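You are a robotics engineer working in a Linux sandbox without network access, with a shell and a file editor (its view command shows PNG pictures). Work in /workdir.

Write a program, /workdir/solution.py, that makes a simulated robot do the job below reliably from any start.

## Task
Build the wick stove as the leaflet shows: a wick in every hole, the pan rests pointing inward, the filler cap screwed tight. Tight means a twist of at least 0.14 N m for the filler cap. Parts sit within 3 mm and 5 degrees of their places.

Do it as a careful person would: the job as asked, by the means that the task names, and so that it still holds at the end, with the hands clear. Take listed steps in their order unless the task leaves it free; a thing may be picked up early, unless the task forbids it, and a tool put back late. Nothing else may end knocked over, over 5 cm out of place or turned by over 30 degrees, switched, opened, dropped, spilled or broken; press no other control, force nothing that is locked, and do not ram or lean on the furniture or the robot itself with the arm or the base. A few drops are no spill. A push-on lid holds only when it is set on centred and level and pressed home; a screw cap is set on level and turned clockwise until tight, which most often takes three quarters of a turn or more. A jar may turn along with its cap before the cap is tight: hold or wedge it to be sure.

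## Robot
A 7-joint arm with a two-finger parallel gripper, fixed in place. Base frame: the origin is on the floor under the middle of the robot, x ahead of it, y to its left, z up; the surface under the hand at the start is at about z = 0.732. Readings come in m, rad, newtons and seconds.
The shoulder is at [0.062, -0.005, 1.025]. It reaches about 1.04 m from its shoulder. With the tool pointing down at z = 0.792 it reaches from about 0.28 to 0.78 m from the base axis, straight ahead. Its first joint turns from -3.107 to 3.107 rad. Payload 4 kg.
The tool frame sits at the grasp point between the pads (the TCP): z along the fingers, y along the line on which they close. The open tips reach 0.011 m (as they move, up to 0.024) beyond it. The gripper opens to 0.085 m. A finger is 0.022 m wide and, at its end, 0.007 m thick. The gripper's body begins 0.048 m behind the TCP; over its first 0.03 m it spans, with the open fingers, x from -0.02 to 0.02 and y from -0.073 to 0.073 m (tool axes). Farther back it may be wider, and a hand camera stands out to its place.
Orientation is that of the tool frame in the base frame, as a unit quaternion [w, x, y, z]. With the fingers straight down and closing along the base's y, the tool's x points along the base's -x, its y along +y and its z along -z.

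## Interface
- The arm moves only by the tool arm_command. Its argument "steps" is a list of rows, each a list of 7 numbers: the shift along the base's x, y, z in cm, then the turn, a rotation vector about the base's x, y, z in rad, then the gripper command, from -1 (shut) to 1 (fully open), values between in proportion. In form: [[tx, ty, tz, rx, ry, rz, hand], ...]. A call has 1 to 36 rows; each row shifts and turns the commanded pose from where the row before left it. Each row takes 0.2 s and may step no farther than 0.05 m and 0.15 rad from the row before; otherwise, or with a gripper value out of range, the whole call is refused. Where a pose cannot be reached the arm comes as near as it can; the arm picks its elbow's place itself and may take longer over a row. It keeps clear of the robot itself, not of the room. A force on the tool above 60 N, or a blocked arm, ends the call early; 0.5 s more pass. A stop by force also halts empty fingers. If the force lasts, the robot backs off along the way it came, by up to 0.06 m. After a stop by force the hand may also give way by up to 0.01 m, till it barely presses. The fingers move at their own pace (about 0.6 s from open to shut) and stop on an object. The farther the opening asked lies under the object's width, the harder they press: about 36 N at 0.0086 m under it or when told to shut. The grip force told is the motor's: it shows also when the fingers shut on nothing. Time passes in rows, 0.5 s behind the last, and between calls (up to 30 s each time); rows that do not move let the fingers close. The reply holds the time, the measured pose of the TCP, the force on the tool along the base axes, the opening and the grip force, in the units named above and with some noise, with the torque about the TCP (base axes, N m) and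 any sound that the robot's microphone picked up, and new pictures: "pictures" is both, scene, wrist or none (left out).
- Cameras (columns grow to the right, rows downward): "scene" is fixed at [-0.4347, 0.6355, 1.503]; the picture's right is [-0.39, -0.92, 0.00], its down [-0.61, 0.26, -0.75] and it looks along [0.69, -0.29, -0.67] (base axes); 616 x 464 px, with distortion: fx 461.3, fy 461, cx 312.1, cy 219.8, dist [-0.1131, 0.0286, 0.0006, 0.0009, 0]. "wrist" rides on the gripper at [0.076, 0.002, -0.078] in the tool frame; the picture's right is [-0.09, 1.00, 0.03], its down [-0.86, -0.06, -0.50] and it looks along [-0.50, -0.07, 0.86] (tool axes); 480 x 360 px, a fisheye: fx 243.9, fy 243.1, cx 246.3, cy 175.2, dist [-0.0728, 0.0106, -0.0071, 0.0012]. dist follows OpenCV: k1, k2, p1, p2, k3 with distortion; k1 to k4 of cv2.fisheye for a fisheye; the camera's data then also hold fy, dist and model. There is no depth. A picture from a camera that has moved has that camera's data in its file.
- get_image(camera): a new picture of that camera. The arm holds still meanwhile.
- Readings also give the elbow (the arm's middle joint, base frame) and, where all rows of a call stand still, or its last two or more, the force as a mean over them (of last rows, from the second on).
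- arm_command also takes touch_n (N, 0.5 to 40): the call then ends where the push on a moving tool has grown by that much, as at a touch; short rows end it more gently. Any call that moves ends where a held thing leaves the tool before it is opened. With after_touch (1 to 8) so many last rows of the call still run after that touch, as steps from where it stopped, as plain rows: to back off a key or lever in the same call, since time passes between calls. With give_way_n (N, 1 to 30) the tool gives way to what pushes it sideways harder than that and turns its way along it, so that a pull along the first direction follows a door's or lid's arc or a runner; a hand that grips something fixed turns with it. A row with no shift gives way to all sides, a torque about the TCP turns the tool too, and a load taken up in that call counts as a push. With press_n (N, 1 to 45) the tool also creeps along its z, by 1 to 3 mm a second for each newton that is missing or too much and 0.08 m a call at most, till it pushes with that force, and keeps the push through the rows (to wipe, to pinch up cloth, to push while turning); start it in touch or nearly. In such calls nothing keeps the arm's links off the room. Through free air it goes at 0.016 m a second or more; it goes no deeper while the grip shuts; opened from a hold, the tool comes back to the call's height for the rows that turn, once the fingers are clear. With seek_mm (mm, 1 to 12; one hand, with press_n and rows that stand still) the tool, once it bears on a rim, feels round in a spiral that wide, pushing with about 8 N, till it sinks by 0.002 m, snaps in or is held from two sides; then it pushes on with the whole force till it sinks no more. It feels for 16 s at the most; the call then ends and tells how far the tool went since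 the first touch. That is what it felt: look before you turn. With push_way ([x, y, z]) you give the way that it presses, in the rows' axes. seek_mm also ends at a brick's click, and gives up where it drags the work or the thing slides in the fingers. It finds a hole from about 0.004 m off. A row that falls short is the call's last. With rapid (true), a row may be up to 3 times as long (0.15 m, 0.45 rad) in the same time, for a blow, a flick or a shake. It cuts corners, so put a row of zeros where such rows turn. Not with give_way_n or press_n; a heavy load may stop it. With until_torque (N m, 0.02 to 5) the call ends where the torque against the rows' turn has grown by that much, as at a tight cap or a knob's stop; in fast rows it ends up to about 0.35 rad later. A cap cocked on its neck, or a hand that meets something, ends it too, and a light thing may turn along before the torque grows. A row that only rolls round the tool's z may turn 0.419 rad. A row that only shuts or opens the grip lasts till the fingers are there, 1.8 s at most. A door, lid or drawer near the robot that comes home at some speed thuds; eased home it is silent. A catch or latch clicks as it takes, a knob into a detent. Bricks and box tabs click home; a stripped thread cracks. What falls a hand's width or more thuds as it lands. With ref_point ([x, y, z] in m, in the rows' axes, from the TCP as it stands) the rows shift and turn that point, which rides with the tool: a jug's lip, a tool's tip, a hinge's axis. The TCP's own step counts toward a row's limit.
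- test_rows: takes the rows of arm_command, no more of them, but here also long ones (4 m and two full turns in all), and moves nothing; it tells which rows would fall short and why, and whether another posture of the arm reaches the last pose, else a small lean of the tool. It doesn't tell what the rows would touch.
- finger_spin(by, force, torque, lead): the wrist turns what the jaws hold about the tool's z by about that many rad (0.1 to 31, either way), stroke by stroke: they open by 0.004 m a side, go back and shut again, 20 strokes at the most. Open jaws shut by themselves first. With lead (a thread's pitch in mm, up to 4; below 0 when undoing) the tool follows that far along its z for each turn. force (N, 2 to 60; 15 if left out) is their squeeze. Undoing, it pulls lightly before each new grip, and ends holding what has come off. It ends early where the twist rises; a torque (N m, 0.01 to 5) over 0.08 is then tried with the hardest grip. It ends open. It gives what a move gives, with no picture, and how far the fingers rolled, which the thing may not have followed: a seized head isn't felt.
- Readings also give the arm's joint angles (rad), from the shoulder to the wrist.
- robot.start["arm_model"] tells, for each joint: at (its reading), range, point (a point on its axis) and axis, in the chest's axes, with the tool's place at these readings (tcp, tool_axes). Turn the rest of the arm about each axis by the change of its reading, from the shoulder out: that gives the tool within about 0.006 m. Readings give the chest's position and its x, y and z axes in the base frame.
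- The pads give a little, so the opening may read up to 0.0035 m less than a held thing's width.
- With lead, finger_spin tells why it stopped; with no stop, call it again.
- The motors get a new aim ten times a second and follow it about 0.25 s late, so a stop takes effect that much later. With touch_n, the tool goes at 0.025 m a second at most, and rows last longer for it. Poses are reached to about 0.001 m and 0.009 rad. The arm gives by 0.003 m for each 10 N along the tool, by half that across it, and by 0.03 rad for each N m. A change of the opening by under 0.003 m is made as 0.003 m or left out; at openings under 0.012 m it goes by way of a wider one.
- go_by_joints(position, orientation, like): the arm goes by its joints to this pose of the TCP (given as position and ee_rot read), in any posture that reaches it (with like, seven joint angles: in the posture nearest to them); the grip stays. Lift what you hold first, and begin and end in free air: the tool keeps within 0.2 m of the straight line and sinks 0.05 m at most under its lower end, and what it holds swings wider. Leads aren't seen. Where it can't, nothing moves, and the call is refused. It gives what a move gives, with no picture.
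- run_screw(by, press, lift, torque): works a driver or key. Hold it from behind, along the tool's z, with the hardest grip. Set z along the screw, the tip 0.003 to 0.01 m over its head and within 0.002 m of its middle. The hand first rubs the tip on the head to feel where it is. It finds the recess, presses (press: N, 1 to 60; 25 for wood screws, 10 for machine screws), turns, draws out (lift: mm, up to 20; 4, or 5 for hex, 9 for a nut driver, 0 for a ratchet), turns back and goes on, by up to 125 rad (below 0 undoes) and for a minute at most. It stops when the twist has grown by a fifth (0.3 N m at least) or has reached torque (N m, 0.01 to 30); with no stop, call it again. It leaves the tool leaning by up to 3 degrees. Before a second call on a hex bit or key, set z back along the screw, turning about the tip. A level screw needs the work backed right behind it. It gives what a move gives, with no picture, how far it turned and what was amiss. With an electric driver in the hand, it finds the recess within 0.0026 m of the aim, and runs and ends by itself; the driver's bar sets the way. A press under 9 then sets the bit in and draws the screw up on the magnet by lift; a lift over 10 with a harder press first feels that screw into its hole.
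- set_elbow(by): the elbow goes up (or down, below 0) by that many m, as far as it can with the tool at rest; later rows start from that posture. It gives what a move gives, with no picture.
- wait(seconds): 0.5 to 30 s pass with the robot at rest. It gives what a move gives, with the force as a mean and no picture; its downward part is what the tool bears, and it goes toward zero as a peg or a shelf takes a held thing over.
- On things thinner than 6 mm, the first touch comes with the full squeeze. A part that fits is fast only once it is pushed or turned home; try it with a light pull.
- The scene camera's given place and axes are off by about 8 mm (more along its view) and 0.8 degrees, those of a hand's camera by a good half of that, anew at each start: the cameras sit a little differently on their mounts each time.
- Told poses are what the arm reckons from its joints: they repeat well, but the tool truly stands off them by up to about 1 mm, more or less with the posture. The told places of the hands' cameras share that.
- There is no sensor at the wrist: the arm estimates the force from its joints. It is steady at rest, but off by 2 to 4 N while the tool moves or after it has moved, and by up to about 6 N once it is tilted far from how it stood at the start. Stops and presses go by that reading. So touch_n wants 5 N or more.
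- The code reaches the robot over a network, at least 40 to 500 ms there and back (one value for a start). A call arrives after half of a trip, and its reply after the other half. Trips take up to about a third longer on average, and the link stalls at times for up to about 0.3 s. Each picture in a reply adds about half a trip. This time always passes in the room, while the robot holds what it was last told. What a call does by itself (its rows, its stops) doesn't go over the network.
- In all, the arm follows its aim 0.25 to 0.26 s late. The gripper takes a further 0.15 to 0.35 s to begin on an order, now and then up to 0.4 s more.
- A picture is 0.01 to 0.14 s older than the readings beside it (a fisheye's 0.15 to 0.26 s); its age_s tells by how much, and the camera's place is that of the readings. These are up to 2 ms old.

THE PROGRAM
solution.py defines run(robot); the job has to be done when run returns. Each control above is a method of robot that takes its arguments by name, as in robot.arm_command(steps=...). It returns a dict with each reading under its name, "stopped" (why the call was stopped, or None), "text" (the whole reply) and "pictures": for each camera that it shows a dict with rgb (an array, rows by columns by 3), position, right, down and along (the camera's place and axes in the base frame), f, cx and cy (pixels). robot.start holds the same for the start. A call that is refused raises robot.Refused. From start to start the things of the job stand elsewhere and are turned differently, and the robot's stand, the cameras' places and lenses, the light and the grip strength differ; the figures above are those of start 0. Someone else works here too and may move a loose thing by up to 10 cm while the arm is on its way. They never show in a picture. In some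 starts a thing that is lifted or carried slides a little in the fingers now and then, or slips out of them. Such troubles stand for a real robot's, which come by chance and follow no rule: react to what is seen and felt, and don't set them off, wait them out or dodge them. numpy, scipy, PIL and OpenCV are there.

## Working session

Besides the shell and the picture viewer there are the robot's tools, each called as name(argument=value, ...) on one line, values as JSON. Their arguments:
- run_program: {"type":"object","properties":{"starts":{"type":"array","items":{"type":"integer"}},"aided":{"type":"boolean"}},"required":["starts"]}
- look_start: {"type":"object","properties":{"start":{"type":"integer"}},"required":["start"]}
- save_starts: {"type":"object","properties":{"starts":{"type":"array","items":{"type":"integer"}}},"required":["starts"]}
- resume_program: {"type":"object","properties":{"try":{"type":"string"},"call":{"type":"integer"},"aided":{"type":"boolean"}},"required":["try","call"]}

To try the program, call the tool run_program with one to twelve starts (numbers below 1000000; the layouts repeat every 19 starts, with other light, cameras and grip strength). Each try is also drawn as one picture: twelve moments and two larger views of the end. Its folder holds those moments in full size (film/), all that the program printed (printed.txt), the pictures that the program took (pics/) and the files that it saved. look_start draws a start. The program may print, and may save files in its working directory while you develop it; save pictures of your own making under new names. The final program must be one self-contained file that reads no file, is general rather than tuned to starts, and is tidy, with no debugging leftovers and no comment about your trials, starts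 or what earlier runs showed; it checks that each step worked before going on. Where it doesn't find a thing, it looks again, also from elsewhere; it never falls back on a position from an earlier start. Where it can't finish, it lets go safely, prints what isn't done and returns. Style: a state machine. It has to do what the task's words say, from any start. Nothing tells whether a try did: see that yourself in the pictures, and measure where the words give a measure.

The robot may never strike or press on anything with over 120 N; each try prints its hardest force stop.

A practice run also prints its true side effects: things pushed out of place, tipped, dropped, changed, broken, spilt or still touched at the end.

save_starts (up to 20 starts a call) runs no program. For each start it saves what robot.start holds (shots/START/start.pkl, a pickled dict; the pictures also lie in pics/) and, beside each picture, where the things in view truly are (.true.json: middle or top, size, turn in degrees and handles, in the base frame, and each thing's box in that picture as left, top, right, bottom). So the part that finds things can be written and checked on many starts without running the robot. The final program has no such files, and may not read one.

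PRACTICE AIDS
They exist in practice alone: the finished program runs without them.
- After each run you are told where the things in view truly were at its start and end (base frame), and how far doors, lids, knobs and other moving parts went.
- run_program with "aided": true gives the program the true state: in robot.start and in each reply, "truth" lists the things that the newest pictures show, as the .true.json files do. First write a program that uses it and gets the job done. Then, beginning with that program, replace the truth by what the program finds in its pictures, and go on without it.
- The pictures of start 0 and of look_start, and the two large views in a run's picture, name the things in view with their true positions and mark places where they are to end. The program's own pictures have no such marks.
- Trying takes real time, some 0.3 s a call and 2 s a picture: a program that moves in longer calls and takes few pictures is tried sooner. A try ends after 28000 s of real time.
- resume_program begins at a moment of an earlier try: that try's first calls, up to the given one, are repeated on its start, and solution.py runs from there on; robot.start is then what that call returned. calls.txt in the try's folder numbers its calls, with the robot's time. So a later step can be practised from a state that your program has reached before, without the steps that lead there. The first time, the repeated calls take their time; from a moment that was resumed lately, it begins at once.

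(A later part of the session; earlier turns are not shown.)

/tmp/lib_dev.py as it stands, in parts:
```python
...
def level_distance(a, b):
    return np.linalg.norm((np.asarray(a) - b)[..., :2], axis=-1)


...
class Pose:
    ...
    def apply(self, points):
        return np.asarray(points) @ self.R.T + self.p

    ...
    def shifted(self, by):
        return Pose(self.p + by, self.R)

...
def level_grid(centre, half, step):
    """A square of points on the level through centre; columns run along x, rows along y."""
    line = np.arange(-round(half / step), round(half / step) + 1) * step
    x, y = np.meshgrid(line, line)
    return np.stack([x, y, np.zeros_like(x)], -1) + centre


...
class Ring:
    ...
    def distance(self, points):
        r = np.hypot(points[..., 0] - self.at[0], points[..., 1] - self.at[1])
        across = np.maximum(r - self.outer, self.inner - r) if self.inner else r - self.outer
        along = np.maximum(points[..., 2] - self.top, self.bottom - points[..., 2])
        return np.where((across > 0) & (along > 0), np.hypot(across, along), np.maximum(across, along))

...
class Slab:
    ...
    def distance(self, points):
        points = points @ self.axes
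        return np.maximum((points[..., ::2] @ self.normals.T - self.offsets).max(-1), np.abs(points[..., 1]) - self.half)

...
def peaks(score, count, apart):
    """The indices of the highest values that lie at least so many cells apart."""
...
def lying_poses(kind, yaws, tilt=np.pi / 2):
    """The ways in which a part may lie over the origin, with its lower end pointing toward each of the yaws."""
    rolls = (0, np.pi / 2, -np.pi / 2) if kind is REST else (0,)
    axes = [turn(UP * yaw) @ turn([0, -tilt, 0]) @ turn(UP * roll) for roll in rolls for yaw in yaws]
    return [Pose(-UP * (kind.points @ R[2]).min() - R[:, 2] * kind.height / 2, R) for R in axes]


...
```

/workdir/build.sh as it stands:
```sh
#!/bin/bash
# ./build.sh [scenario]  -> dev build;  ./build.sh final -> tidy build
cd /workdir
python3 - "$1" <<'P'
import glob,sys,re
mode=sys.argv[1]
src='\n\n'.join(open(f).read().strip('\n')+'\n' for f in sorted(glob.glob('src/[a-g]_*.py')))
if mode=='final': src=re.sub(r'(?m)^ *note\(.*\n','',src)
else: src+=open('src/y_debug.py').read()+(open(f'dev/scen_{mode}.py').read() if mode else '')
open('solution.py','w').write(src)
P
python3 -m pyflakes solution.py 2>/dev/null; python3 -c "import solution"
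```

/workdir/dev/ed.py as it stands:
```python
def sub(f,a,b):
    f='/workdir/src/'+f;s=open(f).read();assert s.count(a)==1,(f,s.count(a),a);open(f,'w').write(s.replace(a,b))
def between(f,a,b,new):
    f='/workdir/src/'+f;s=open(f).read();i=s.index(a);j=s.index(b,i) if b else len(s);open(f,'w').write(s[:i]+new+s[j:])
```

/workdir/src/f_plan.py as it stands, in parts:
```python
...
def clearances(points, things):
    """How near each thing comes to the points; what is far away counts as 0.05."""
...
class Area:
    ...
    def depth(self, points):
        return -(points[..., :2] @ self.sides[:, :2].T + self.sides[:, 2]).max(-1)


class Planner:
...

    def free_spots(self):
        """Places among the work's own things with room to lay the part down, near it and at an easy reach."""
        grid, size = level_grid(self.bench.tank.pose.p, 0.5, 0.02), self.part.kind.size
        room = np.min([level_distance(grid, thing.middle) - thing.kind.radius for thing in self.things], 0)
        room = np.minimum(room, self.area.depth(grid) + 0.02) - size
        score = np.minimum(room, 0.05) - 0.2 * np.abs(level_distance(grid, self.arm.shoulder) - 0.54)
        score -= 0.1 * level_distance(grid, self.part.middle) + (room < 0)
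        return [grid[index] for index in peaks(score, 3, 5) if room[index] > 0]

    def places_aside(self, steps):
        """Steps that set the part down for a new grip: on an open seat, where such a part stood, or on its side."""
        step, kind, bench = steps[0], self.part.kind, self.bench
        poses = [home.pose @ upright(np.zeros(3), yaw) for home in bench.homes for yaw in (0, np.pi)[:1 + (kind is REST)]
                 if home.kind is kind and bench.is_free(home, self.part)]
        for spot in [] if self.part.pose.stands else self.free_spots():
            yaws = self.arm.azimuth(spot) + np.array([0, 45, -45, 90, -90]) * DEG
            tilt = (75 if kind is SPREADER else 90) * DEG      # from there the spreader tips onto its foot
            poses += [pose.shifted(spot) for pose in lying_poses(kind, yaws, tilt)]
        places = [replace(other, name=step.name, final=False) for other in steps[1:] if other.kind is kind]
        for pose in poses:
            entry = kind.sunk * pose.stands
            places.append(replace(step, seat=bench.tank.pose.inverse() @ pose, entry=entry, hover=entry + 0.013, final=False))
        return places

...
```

```bash
cd /workdir; sed -n 330,600p src/g_job.py; cat src/y_debug.py; cat dev/scen_drop.py
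```

```text
            raise Trouble("the fingers met something on the way in")
        arm.settle(stance, 0.0007)
        arm.grip(0.0)
        self.held = grip.pose.inverse().shifted(-stance.local(arm.pose.p) * [1, 0, 1])
        bench.loose.remove(part)
        self.check_grip()
        bench.misses.pop()
        if not bench.is_stray(part):
            bench.homes.append(Thing(part.kind, upright(part.pose.p, part.pose.yaw)))
        arm.line(stance.shifted(UP * LIFT), step=0.008)
        self.check_grip()
        return State.CARRY

    @property
    def holding(self):
        return self.held is not None and max(0.6 * self.grip.width - 0.001, 0.001) < self.arm.gap < self.grip.width + 0.005

    def check_grip(self):
        if not self.holding:
            raise Trouble("the part is not in the fingers")

    def let_slide(self, by):
        """Takes note that the part hangs so much lower in the fingers."""
        self.held = self.held.shifted(-by * self.arm.pose.R[2])

    def track(self, shot):
        """Checks the grip, and follows an upright, round part where the picture shows that it has slid or swung."""
        self.check_grip()
        tool, kind, pose = self.arm.pose, self.step.kind, self.arm.pose @ self.held
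        note("track", pose, kind=kind)
        if kind is REST or not pose.stands:
            return
        contact, axis = pose.apply(self.grip.contact), tool.R[:, 1]

        def fit(slide, swing):
            guess = Pose(contact - UP * slide, turn(axis * swing)) @ pose.shifted(-contact)
            free = np.vstack([freedom(0.0005, 0.0007, 0.006), np.r_[0, 0, 0, 0.03 * bool(swing) * axis]])
            match = Match(kind, guess, [shot], self.bench.things(), held=True)
            return match.best(free, contact, rounds=4, count=64, caution=0.005)[::-1]

        slides = [fit(slide, 0) for slide in np.arange(0, 0.025, 0.002)]
        still, (sliding, slid) = slides[0][0], best_of(slides)[0]
        swinging, swung = best_of([fit(0, swing * DEG) for swing in (-24, -16, -10, -5, 5, 10, 16, 24)])[0]
        slide = pose.p[2] - slid.p[2]
        if swinging > max(still + 0.06, sliding + 0.03):
            self.held = tool.inverse() @ swung
            note("slid round", swung, swinging - still, kind=kind)
        elif slide > 0.003 and sliding > still + 5 * slide:
            self.let_slide(slide - 0.001)
            note("slid", slid, sliding - still, kind=kind)

    # ------------------------------------------------------------ fitting a part

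    def over_seat(self, height):
        """The tool's pose that holds the part so far above its seat."""
        return (self.seat_pose @ self.spin @ self.held.inverse()).shifted(UP * height)

    def above_seat(self):
        return (self.arm.pose @ self.held).p[2] - self.seat_pose.p[2]

    def delivery(self, step):
        """The cost of setting the part that is held on this step's seat, and its turn there."""
        return self.planner().best_stance(self.bench.seated(step), self.held.inverse(), self.grip.width + 0.002, step.hover)

    def approach(self):
        """Goes to above the seat, the last of the way gently."""
        cost, self.spin = self.delivery(self.step)
        if cost == np.inf:
            raise Trouble("the hand cannot get at the seat")
        self.go(self.over_seat(self.step.hover + 0.02))
        self.arm.line(self.over_seat(self.step.hover), step=0.005, touch_n=7)

    def carry(self):
        """Brings the part over its seat, and looks at both until they are in line."""
        arm, step = self.arm, self.step
        self.approach()
        doubtful = step.on_tank
        for _ in range(5):
            shot = arm.shoot()
            self.track(shot)
            if step.on_tank and not self.measure_tank([shot], [Thing(step.kind, arm.pose @ self.held)]) and doubtful:
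                self.find_tank()
                self.approach()
                doubtful = False
            elif arm.pose.near(self.over_seat(step.hover), 0.003, 0.02):
                return State.SEAT
            else:
                self.approach()
        raise Trouble("the part does not line up with its seat")

    def peck(self, offset):
        """Lifts the part off, and lowers it so far beside its seat until it touches."""
        arm = self.arm
        arm.line(arm.pose.shifted(UP * 0.003))
        arm.settle(self.over_seat(self.above_seat()).shifted(offset))
        arm.line(self.over_seat(-0.006).shifted(offset), step=0.002, touch_n=6)
        note("touch", self.arm.pose, self.above_seat() * 1000)

    def has_entered(self):
        """Whether the part has got past the rim of its seat; one that seems not to may only have slid."""
        self.check_grip()
        if self.above_seat() > 0.003 and self.step.kind is not REST:
            self.track(self.arm.shoot())
        elif self.above_seat() > self.step.entry:
            self.let_slide(self.above_seat() - self.step.entry)
        if not self.arm.pose.near(self.over_seat(0), np.inf, 4 * DEG):
            raise Trouble("the part has swung in the fingers")
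        return self.above_seat() <= max(0.55 * self.step.entry, self.step.entry - 0.006, 0.003)

    def feel_for_seat(self):
        """Pecks, each time where the seat is most likely to be, then feels in spirals. Tells whether the part went in."""
        pecks, spirals, play = 14, [0], 0.0006 if self.step.kind is REST else 0.0011
        if self.step.kind is REST:
            # Held by its edges, a pan rest would swing away in a spiral.
            pecks, spirals = (3, [0, 0.006, -0.005]) if self.grip.width < 0.01 else (40, [])
        offsets = level_grid(np.zeros(3), 0.004, 0.0002)
        odds = np.exp(-np.linalg.norm(offsets, axis=-1) / 0.0012)
        for _ in range(pecks):
            self.peck(offsets[peaks(blur(odds, 2), 1, 1)[0]])
            if self.has_entered():
                return True
            odds *= 1 - np.exp(-(level_distance(offsets, self.arm.pose.p - self.over_seat(0).p) / play) ** 2)
        for inward in spirals:
            self.peck(inward * self.seat_pose.R[:, 0])
            self.arm.rest(4, press_n=10, seek_mm=5, push_way=[0, 0, -1])
            note("seek", self.arm.pose, self.above_seat() * 1000)
            if self.has_entered():
                return True
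        return False

    def seat(self):
        """Lowers the part into its seat and presses it home."""
        self.arm.line(self.over_seat(self.step.entry + 0.002), step=0.005, touch_n=6)
        if not self.feel_for_seat():
            raise Trouble("the part does not go in")
        if self.step.final and self.step.kind is not CAP:
            self.arm.rest(5, press_n=12, push_way=[0, 0, -1])
            note("press", self.arm.pose, self.above_seat() * 1000)
        return State.RELEASE

    def release(self):
        arm, step = self.arm, self.step
        if step.kind is not CAP and step.final:
            arm.line(arm.pose.shifted(UP * 0.002))
        away = (arm.pose @ self.held).R @ self.grip.away
        arm.grip(self.grip.release)
        self.held, arm.pivot = None, np.zeros(3)
        arm.line(arm.pose.shifted(away), step=0.008)
        if step.final:
            self.looks = 2
            return State.INSPECT
        self.suspects = [self.bench.seated(self.steps.pop(0))]
        self.setbacks += 1
        return State.EXAMINE

    def inspect(self):
        """Looks from two sides whether the part sits in its place."""
        arm, bench, step = self.arm, self.bench, self.step
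        self.looks -= 1
        arm.opening = max(arm.opening, 0.06)
        part, yaw = bench.seated(step), yaw_of(arm.pose.R)
        side = (80 if arm.twist(arm.pose) < 70 * DEG else -80) * DEG
        with bench.assuming(part):
            shots = [self.look(part.pose.apply(UP * step.kind.height), 0.10, yaw + angle) for angle in (0, side)]
            if not self.measure_tank(shots):
                self.find_tank()
        match = Match(step.kind, self.seat_pose, shots, bench.things())
        part.pose, score = match.best(freedom(0.001, 0.002, 0.015, 0.03 * (step.kind is REST)), rounds=12)
        off = part.middle - bench.seated(step).middle
        note("inspect", part.pose, score, tint_of(step.kind, part.pose, shots), *(off * 1000), part.pose.tilt / DEG, kind=step.kind)
        if score * tint_of(step.kind, part.pose, shots) < (0.48 if step.kind is SPREADER else 0.25):
            raise Trouble("the part is not to be seen in its place")
        if np.linalg.norm(off) > (0.0065 if step.kind is REST else 0.0045) or part.pose.tilt > 4 * DEG:
            raise Trouble("the part does not sit right")
        if step.kind is CAP and not self.tight:
            return State.TIGHTEN
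        bench.fitted.append(self.steps.pop(0))
        self.setbacks, self.looks, bench.misses = 0, 0, []
        return State.CHOOSE

    def sector(self, place):
        """Where the hand has most room to turn above place: the yaw to begin at, and how far it may go clockwise."""
        yaws = self.arm.azimuth(place) - np.arange(30, 335, 5) * DEG
        points, things = hand_points(0.045), self.bench.things()[1:]
        gaps = np.array([clearances(Pose(place, pointing_down(yaw)).apply(points), things).min() for yaw in yaws])
        options = [(min(gaps[i:i + n + 1].min(), 0.025) * n ** 0.5 - 0.002 * abs(wrap(yaws[i] - yaw_of(self.arm.pose.R))), i, n)
                   for n in (3, 6, 9, 12, 16, 20, 24) for i in range(len(yaws) - n)]
        _, i, n = max(options)
        return yaws[i], n * 5 * DEG

    def tighten(self):
        """Screws the cap down in strokes, within the sector where the hand has room, until the twist is there."""
        arm, step, grip = self.arm, self.step, grips(CAP)[0].pose
        yaw, stroke = self.sector((self.seat_pose @ grip).p - UP * 0.009)
        note("stroke", arm.pose, stroke / DEG)

        def stance():
            return Pose((self.seat_pose @ grip).p, pointing_down(yaw))

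        arm.opening, self.looks, turned = grips(CAP)[0].opening, self.PATIENCE, 0.0
        self.go(stance().shifted(UP * 0.025))
        if arm.line(stance(), step=0.008, touch_n=8):
            raise Trouble("the fingers met something on the way down")
        while turned < 30:
            arm.settle(stance(), 0.0007)
            reply = arm.take(self.robot.finger_spin(by=stroke, force=20, torque=CAP_TWIST, lead=1000 * LEAD))
            arm.opening, rolled = arm.gap, abs(reply["fingers rolled"])
            turned += rolled
            step.seat = step.seat.raised_to(max(step.seat.p[2] - LEAD * rolled / (2 * np.pi), CAP_DOWN))
            if reply["stopped"]:
                break
            back = (yaw - yaw_of(arm.pose.R) + 0.3) % (2 * np.pi) - 0.3
            arm.send([[0, 0, 0, 0, 0, back / 6]] * 6)
        note("tight", arm.pose, turned, step.seat.p[2] * 1000)
        if "torque asked" not in (reply["stopped"] or ""):
            raise Trouble("the cap is not tight")
        self.tight, step.seat = True, step.seat.raised_to(CAP_DOWN)
        arm.line(arm.pose.shifted(UP * 0.02), step=0.008)
        return State.INSPECT

    # ------------------------------------------------------------ after a trouble, and at the end

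    def recover(self):
        """Gets the hand clear, and takes the step up again at the state that suits."""
        arm = self.arm
        arm.rest(2)
        if self.holding:
            arm.line(arm.pose.shifted(UP * np.clip(self.step.hover - self.above_seat(), 0.01, 0.09)), step=0.008)
            if self.step.final and (self.setbacks % 3 == 0 or self.setbacks > self.PATIENCE):
                self.put_aside(self.planner().places_aside(self.steps), lambda place: self.delivery(place)[0])
            return State.CARRY
        if self.held:
            arm.grip(max(self.grip.release, arm.gap + 0.008))
        self.held, arm.pivot = None, np.zeros(3)
        arm.line(arm.within_reach(arm.pose.shifted(UP * 0.04)), step=0.008)
        if self.setbacks >= self.PATIENCE:
            return State.FINISH
        if self.bench is None:
            return State.CALIBRATE
        if self.looks > 0:
            return State.INSPECT
        if self.suspects:
            return State.EXAMINE
        self.steps = [step for step in self.steps if step.final]
        return State.SURVEY

    def finish(self):
        """Sets down what may still be held, and takes the hand away."""
        arm = self.arm
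        if self.holding:
            arm.line(arm.pose.raised_to(self.bench.level), step=0.01, touch_n=6)
            arm.grip(self.grip.release)
        self.held = None
        self.go(arm.pose.raised_to(BENCH_GUESS + 0.33))
        return State.DONE


def run(robot):
    Job(robot).run()


# ---- development hooks
import pickle as _pk, sys as _sys, traceback as _tb, time as _tm
_LOG, _CALLS, _NOTES, _JOB, _TRUTH, _N = [], [], [], [None], [[]], [0]
_shoot, _run, _take, _init = Arm.shoot, run, Arm.take, Job.__init__
_NAMES = {'tank': 'stove tank', 'wick': 'stove wick', 'wide sleeve': 'wide flame sleeve', 'narrow sleeve': 'narrow flame sleeve'}
def _stack(n):
    f = _sys._getframe(2); names = []
    while f and len(names) < n and f.f_code.co_name != 'run':
        names.append(f.f_code.co_name); f = f.f_back
    return "/".join(names)
def _pp(p): return None if p is None else (p.p.copy(), p.R.copy())
def _init2(self, robot):
    _JOB[0] = self; _init(self, robot)
def _shoot2(self):
    s = _shoot(self); j = _JOB[0]
    r = dict(self.reply); r["tag"] = _stack(4); r["mount"] = self.mount.copy(); r["white"] = self.white.copy()
    pic = dict(r["pictures"]["wrist"]); pic["rgb"] = cv2.imencode(".png", pic["rgb"])[1]; r["pictures"] = {"wrist": pic}
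    r["step"] = j.steps[0].name if j.steps else ""; r["held"] = _pp(j.held); r["call"] = _N[0]
    r["things"] = [(t.kind.name, _pp(t.pose)) for t in j.bench.things()] if j.bench else []
    _TRUTH[0] = r.get("truth") or []
    _LOG.append(r)
    _CALLS.append(f"   shot {len(_LOG)-1} {r['tag']}")
    return s
def _take2(self, r):
    extra = [l for l in r['text'].split('\n') if l.split(':')[0] not in ('time_s','position','ee_rot','ft_force','mean force','torque','finger_gap','grip_force','joint angles','elbow','chest position','chest axes',"joints allow a turn about the tool's z of")]
    _CALLS.append(f"{_N[0]} t{r['time_s']} {_stack(5)} {r['position']} F{r.get('mean force', r['ft_force'])} T{r['torque']} gap {r['finger_gap']} j7 {r['joint angles'][6]} {' '.join(extra)[:260]}")
    _N[0] += 1
    return _take(self, r)
def note(tag, pose, *vals, kind=None):
    j = _JOB[0]; err = ""
    kind = kind or (TANK if tag in ("tank", "cal") else None)
    T = _TRUTH[0]
    if isinstance(T, dict): T = T.get("things") or sum([v.get("things", []) if isinstance(v, dict) else v for v in T.values()], [])
    if kind:
        c = pose.apply([0.0215 if kind is REST else 0, 0, kind.height / 2])
        T = [t for t in T if t["name"] == _NAMES.get(kind.name, kind.name) and "centre" in t]
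        if T:
            t = min(T, key=lambda t: np.linalg.norm(c - t["centre"]))
            err = " err " + " ".join(f"{x:.1f}" for x in (c - t["centre"]) * 1000) + f" tilt {pose.tilt/DEG:.1f}/{t['tilt']}"
            if kind in (TANK, REST): err += f" yaw {wrap(pose.yaw - (t['yaw'] + (-90 if kind is TANK else 180)) * DEG) / DEG:.1f}"
    line = f"{j.steps[0].name if j.steps else ''}: {tag} s{len(_LOG)-1} c{_N[0]} " + " ".join(f"{v:.2f}" for v in vals) + err
    _CALLS.append("   # " + line); _NOTES.append(line)
Arm.shoot, Arm.take, Job.__init__ = _shoot2, _take2, _init2
_print = print
def print(*a, **k):
    line = ">> " + " ".join(str(x) for x in a)
    _CALLS.append("   " + line); _NOTES.append(line + f" s{len(_LOG)-1} c{_N[0]}"); _print(*a, **k)
def run(robot):
    t0 = _tm.process_time()
    try:
        _run(robot)
    except Exception:
        print(_tb.format_exc()[-900:])
    finally:
        _NOTES.append(f"cpu {_tm.process_time() - t0:.0f}")
        _pk.dump((None, _LOG[:110]), open("log.pkl", "wb"))
        for i in range(110, len(_LOG), 110): _pk.dump((None, _LOG[i:i + 110]), open(f"log{i // 110}.pkl", "wb"))
        open("trace.txt", "w").write("\n".join(_CALLS) + "\n")
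        open("notes.txt", "w").write("\n".join(_NOTES) + "\n")

# ---- scenario: let some parts go on the way, recover for real
_follow = Arm.follow
_RNG = [None]; _TODO = []
def _follow2(self, route):
    j = _JOB[0]
    if _RNG[0] is None:
        r = _RNG[0] = np.random.default_rng(int(j.robot.start["pictures"]["wrist"]["f"] * 1000))
        _TODO.extend([*r.choice(np.arange(1, 9), 2, replace=False), r.integers(13, 16), r.choice([0, 0, 9, 10, 10, 11, 12])])
    r = _RNG[0]
    if j.held and len(j.bench.fitted) in _TODO:
        _TODO.remove(len(j.bench.fitted))
        poses, last = [], self.pose
        for leg in route:
            for pose, following in zip(leg, leg[1:] + [None]):
                if (following is None or np.linalg.norm(following.p - last.p) > 0.042
                        or np.linalg.norm(turn_vector(following.R @ last.R.T)) > 0.135):
                    poses.append(pose); last = pose
        poses = poses[:33]
        n = int(r.integers(1, len(poses)))
        rows = self.rows_through(poses[:n + 3])
        hand = min(2 * (self.gap + 0.012) / FULL_GAP - 1, 1)
        self.take(self.robot.arm_command(steps=[[float(v) for v in row] + [hand if i >= n else -1] for i, row in enumerate(rows)], pictures="none"))
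        self.grip(0.0)
        note("dropped", self.pose, n, len(poses), *self.pose.p)
        raise Trouble("let go")
    _follow(self, route)
Arm.follow = _follow2
_print = lambda *a, **k: __import__("builtins").print(*a, **k) if str(a[0]).startswith(("Not done", "The stove")) or "Error" in str(a[0]) else None
```

```bash
cd /workdir/dev; cat ed.py; cat t13.py; cat t55.py; ls fp | head; cat sl.py
```

```text
def sub(f,a,b):
    f='/workdir/src/'+f;s=open(f).read();assert s.count(a)==1,(f,s.count(a),a);open(f,'w').write(s.replace(a,b))
def between(f,a,b,new):
    f='/workdir/src/'+f;s=open(f).read();i=s.index(a);j=s.index(b,i) if b else len(s);open(f,'w').write(s[:i]+new+s[j:])
from util import *
import util
class FR: pass
Job.choose.__globals__['note']=lambda *a,**k:None
def make(n):
    r=FR();r.start=pickle.load(open(f'/workdir/shots/{n}/start.pkl','rb'));T=truth(n)
    j=Job(r);j.bench=Bench(true_pose(T['stove tank'][0],TANK))
    for nm,k in NAMES.items():
        if k not in (TANK,CAP): j.bench.loose+=[Thing(k,true_pose(t,k)) for t in T.get(nm,[])]
    for k in RACKS: j.bench.place_rack(k,True)
    return j
def advance(j):
    st=j.step;out=""
    if st.kind is not CAP or j.bench.waiting(CAP):
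        if j.choose() is State.NUDGE:
            a,b=j.stroke;j.part.pose=j.part.pose.shifted((b.p-a.p)*0.9);return f" |NUDGE {180-a.tilt/DEG:.0f}"
        st=j.step;c,g,spin=j.planner().plan(j.part,st);j.bench.loose.remove(j.part)
        if not j.bench.is_stray(j.part): j.bench.homes.append(Thing(j.part.kind,upright(j.part.pose.p,j.part.pose.yaw)))
        if st.name not in [f'wick {i}' for i in range(2,8)] or c>3.5 or j.bench.is_stray(j.part): out+=f" |{st.name[:3]}{'' if st.final else 'UP' if st.seat.stands else 'LAY'} {c:.1f} {180-g.pose.tilt/DEG:.0f}"+(f"w{g.width*1000:.0f}" if st.kind is REST or not j.part.pose.stands else "")
    if not st.final: j.bench.loose.append(j.bench.seated(st))
    else: j.bench.fitted.append(st)
    j.steps.pop(0);return out
if __name__=='__main__':
  for n in range(19)[int(sys.argv[1])::2]:
    j=make(n);t0=time.time();out=f"{n:2d}"
    while j.steps: out+=advance(j)
    print(out,round(time.time()-t0))
def why(pl,tool,gap,rise):
    arm,lean=pl.arm,np.pi-tool.tilt
    near,far=sorted([arm.stretch(tool),arm.stretch(tool.shifted(UP*rise))]);P=tool.apply(hand_points(gap));g=clearances(P,pl.things)
    return f"lean {lean/DEG:.0f} str {near:.3f}-{far:.3f} low {(P[:,2].min()-pl.bench.level)*1000:.1f} tw {arm.twist(tool)/DEG:.0f} gap {g.min()*1000:.1f} {pl.things[g.argmin()].kind.name} out {-pl.lane.depth(tool.apply([0,0,-0.22]))*1000:.0f}"
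def restore(d,i):
    L=loadlog(d);s=L[i];j=make(int(d.split('start')[1])%19);b=j.bench;b.tank.pose=s.things[0].pose
    b.loose=[];b.racks={}
    for t in s.things[1:]:
        st=[x for x in j.steps if x.kind is t.kind and b.seated(x).pose.near(t.pose,0.009 if t.kind is CAP else 1e-6,0.01)]
        if st: j.steps.remove(st[0]);b.fitted.append(st[0])
        elif t.kind in RACKS.values(): b.racks[[k for k in RACKS if RACKS[k] is t.kind][0]]=t
        else: b.loose.append(t)
    b.homes=[Thing(t.kind,upright(t.pose.p,t.pose.yaw)) for t in L[20].things if t.kind in NAMES.values() and t.kind is not TANK and not b.is_known(t)]
    return j,L
from t13 import *
rng=np.random.default_rng(int(sys.argv[1]))
ids=[int(x) for x in sys.argv[3:]] or sorted(int(f[10:-4]) for f in glob.glob('fp/*.pkl'))
for i in list(ids)[int(sys.argv[1])::2]:
    d,name,p,R,tp,ty=pickle.load(open(f'fp/fallen_{i}.pkl','rb'))
    if not name.startswith(sys.argv[2]) and sys.argv[2]!='all': continue
    rng=np.random.default_rng(i)
    kind=KINDS[name];n=int(d.split('start')[1])%19;j=make(n);b=j.bench
    k=rng.integers(0,{WICK:8,REST:3}.get(kind,1));t0=time.time()
    def skip():
        w=sorted(b.waiting(j.step.kind),key=lambda t:level_distance(t.pose.p,j.arm.shoulder))
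        if w: b.loose.remove(w[0]);b.homes.append(Thing(w[0].kind,upright(w[0].pose.p,w[0].pose.yaw)))
    while j.step.kind is not kind: skip();b.fitted.append(j.steps.pop(0))
    n0=len(b.fitted)
    while len(b.fitted)<n0+k:
        if kind is REST: advance(j)
        else: skip();b.fitted.append(j.steps.pop(0))
    if kind is REST:
        j.choose();b.loose.remove(j.part);b.homes.append(Thing(REST,upright(j.part.pose.p,j.part.pose.yaw)));j.steps=[s for s in j.steps if s.final]
    else: skip()
    th=b.laid_flat(squared(Thing(kind,Pose(p+UP*b.level,R))));b.loose.append(th)
    out=f"{i} L{n} {name[:6]} k{k} z{(th.middle[2]-b.level)*1000:.0f} tilt{th.pose.tilt/DEG:.0f} r{level_distance(th.middle,b.tank.pose.p)*1000:.0f} "
    try:
        for _ in range(9):
            out+=advance(j)
            if not j.steps or (kind is not REST and len(b.fitted)>n0+k): break
        else: out+=' LOOP'
    except Trouble as e: out+=' FAIL'
    print(out,round(time.time()-t0),flush=True)
fallen_0.pkl
fallen_1.pkl
fallen_10.pkl
fallen_100.pkl
fallen_101.pkl
fallen_104.pkl
fallen_105.pkl
fallen_106.pkl
fallen_107.pkl
fallen_108.pkl
import sys,re
for d in sys.argv[1:]:
    print('==',d[5:],end=' ');n={};out=[]
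    for l in open(d+'/notes.txt'):
        l=l.strip();m=re.search(r': track s\d+.* err (\S+) (\S+) (\S+) tilt (\S+)/(\S+)',l)
        if ': touch' in l: n[l.split(':')[0]]=n.get(l.split(':')[0],0)+1
        l=re.sub(r'stopped in row \d+: |; the commanded pose.*one|the arm was stopped: |the part ','',l)
        if m:
            e=[float(x) for x in m.groups()]
            if (max(map(abs,e[:3]))>3.5 or abs(e[3]-e[4])>3.5) and not (out and ': track' in out[-1]): out.append(l)
        elif ': search' in l: out.append(' '.join(l.split(':')[1].split()[:6]+l.split('err')[-1].split()[:5]))
        elif ': examine' in l or ': stage' in l or ': nudge' in l: out.append(l.split(':')[1])
        elif ': plan' in l and out and out[-1].startswith((' exam',' stage')) and '|' not in out[-1]: out[-1]+=' |'+l.split(':')[1]
        elif l.startswith('>>') or 'slid' in l: out.append(l[:400])
        elif 'tight' in l: print('cap',l.split()[-2],end=' ')
        elif l.startswith('cpu'): print(l,end=' ')
    print({k:v for k,v in n.items() if v>1})
    for l in out[:int(__import__('os').environ.get('N',40))]: print(' ',l)
```

```bash
cd /workdir/dev; export OMP_NUM_THREADS=1; python3 - <<'P'
from ed import *
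between('f_plan.py','    def free_spots(self):','    def places_aside(','''    def free_spots(self):
        """Places among the work's own things with room to lay the part down, near it and at an easy reach."""
        grid, racks = level_grid(self.bench.tank.pose.p, 0.5, 0.02), self.bench.racks.values()
        room = np.min([thing.distance(grid) if thing in racks else level_distance(grid, thing.middle) - thing.kind.radius
                       for thing in self.things], 0)
        room = np.minimum(room, self.area.depth(grid) + 0.04) - 0.5 * self.part.kind.size
        score = np.minimum(room, 0.07) - 0.2 * np.abs(level_distance(grid, self.arm.shoulder) - 0.54)
        score -= 0.1 * level_distance(grid, self.part.middle) + (room < 0)
        return [grid[index] for index in peaks(score, 3, 5) if room[index] > 0]

    def has_room(self, pose):
        points = pose.apply(self.part.kind.points)
        return clearances(points, self.things).min() > 0.01 and self.area.depth(points).min() > -0.04

''')
sub('f_plan.py',"poses += [pose.shifted(spot) for pose in lying_poses(kind, yaws, tilt)]","poses += filter(self.has_room, (pose.shifted(spot) for pose in lying_poses(kind, yaws, tilt)))")
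P
cd ..; ./build.sh; cd dev; (timeout 560 python3 t55.py 0 pan > /tmp/a.txt 2>&1 &  timeout 560 python3 t55.py 1 pan > /tmp/b.txt 2>&1; wait); cat /tmp/a.txt /tmp/b.txt | cut -c1-200
```

```text
7 L0 pan re k2 z20 tilt75 r138  |pan 4.8 37w15 3
17 L1 pan re k2 z3 tilt90 r157  |NUDGE 18 |panLAY 2.1 116w15 |pan 3.8 37w15 11
29 L11 pan re k2 z6 tilt93 r199  |panLAY 2.2 90w15 |pan 4.5 53w15 2
38 L12 pan re k0 z6 tilt90 r157  |panLAY 4.3 116w15 |pan 4.1 37w15 |pan 0.5 0w5 |pan 0.5 0w5 2
50 L15 pan re k2 z72 tilt2 r282  |pan 5.0 28w58 0
62 L16 pan re k1 z122 tilt1 r93  |pan 2.2 0w5 |pan 0.5 0w5 0
73 L2 pan re k2 z75 tilt2 r275  |pan 0.5 0w5 0
83 L3 pan re k2 z75 tilt2 r254  |pan 0.4 0w5 0
93 L4 pan re k2 z3 tilt90 r210  |panLAY 2.1 90w15 |panUP 2.4 53w15 |pan 0.6 0w5 3
104 L5 pan re k2 z3 tilt90 r181  |panLAY 3.1 90w15 |pan 4.3 45w15 2
115 L7 pan re k1 z3 tilt90 r169  |panLAY 2.7 90w15 |pan 3.8 37w15 |pan 0.6 0w5 3
122 L9 pan re k2 z3 tilt90 r234  |panLAY 1.8 103w15 |pan 3.9 37w15 2
6 L0 pan re k1 z3 tilt90 r137  |NUDGE 18 |panLAY 2.5 90w15 |pan 4.4 53w15 |pan 0.4 0w5 7
8 L0 pan re k2 z69 tilt64 r298  |pan 2.3 37w5 1
16 L1 pan re k1 z3 tilt90 r212  |panLAY 2.8 90w15 |pan 3.7 37w15 |pan 0.5 0w5 3
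18 L1 pan re k2 z27 tilt112 r169  |panLAY 4.6 143w15 |pan 3.8 37w15 3
28 L11 pan re k1 z3 tilt90 r187  |panUP 10.7 53w15 |pan 1.5 0w5 |pan 0.4 0w5 1
40 L12 pan re k1 z28 tilt72 r282  |pan 1.4 45w5 |pan 0.5 0w5 2
61 L16 pan re k1 z54 tilt47 r126  |pan 4.0 53w5 |pan 0.5 0w5 2
63 L16 pan re k1 z3 tilt90 r209  |panLAY 1.4 90w15 |pan 5.9 53w15 |pan 0.6 0w5 3
75 L2 pan re k1 z3 tilt90 r195  |panLAY 2.6 77w15 |pan 3.9 37w15 |pan 0.5 0w5 2
84 L3 pan re k1 z44 tilt85 r302  |NUDGE 13 |pan 4.9 53w5 |pan 0.5 0w5 14
94 L4 pan re k0 z7 tilt93 r173  |panLAY 2.2 103w15 |pan 4.1 53w15 |pan 2.4 24w5 |pan 0.5 0w5 2
105 L5 pan re k0 z59 tilt93 r84  |pan 0.5 0w5 |pan 0.5 0w5 FAIL 13
113 L7 pan re k0 z23 tilt108 r373  |pan 8.9 53w15 |pan 0.6 0w5 |pan 0.6 0w5 1
123 L9 pan re k0 z50 tilt51 r139  |pan 2.2 53w5 |pan 2.0 12w5 |pan 0.6 0w5 2
```

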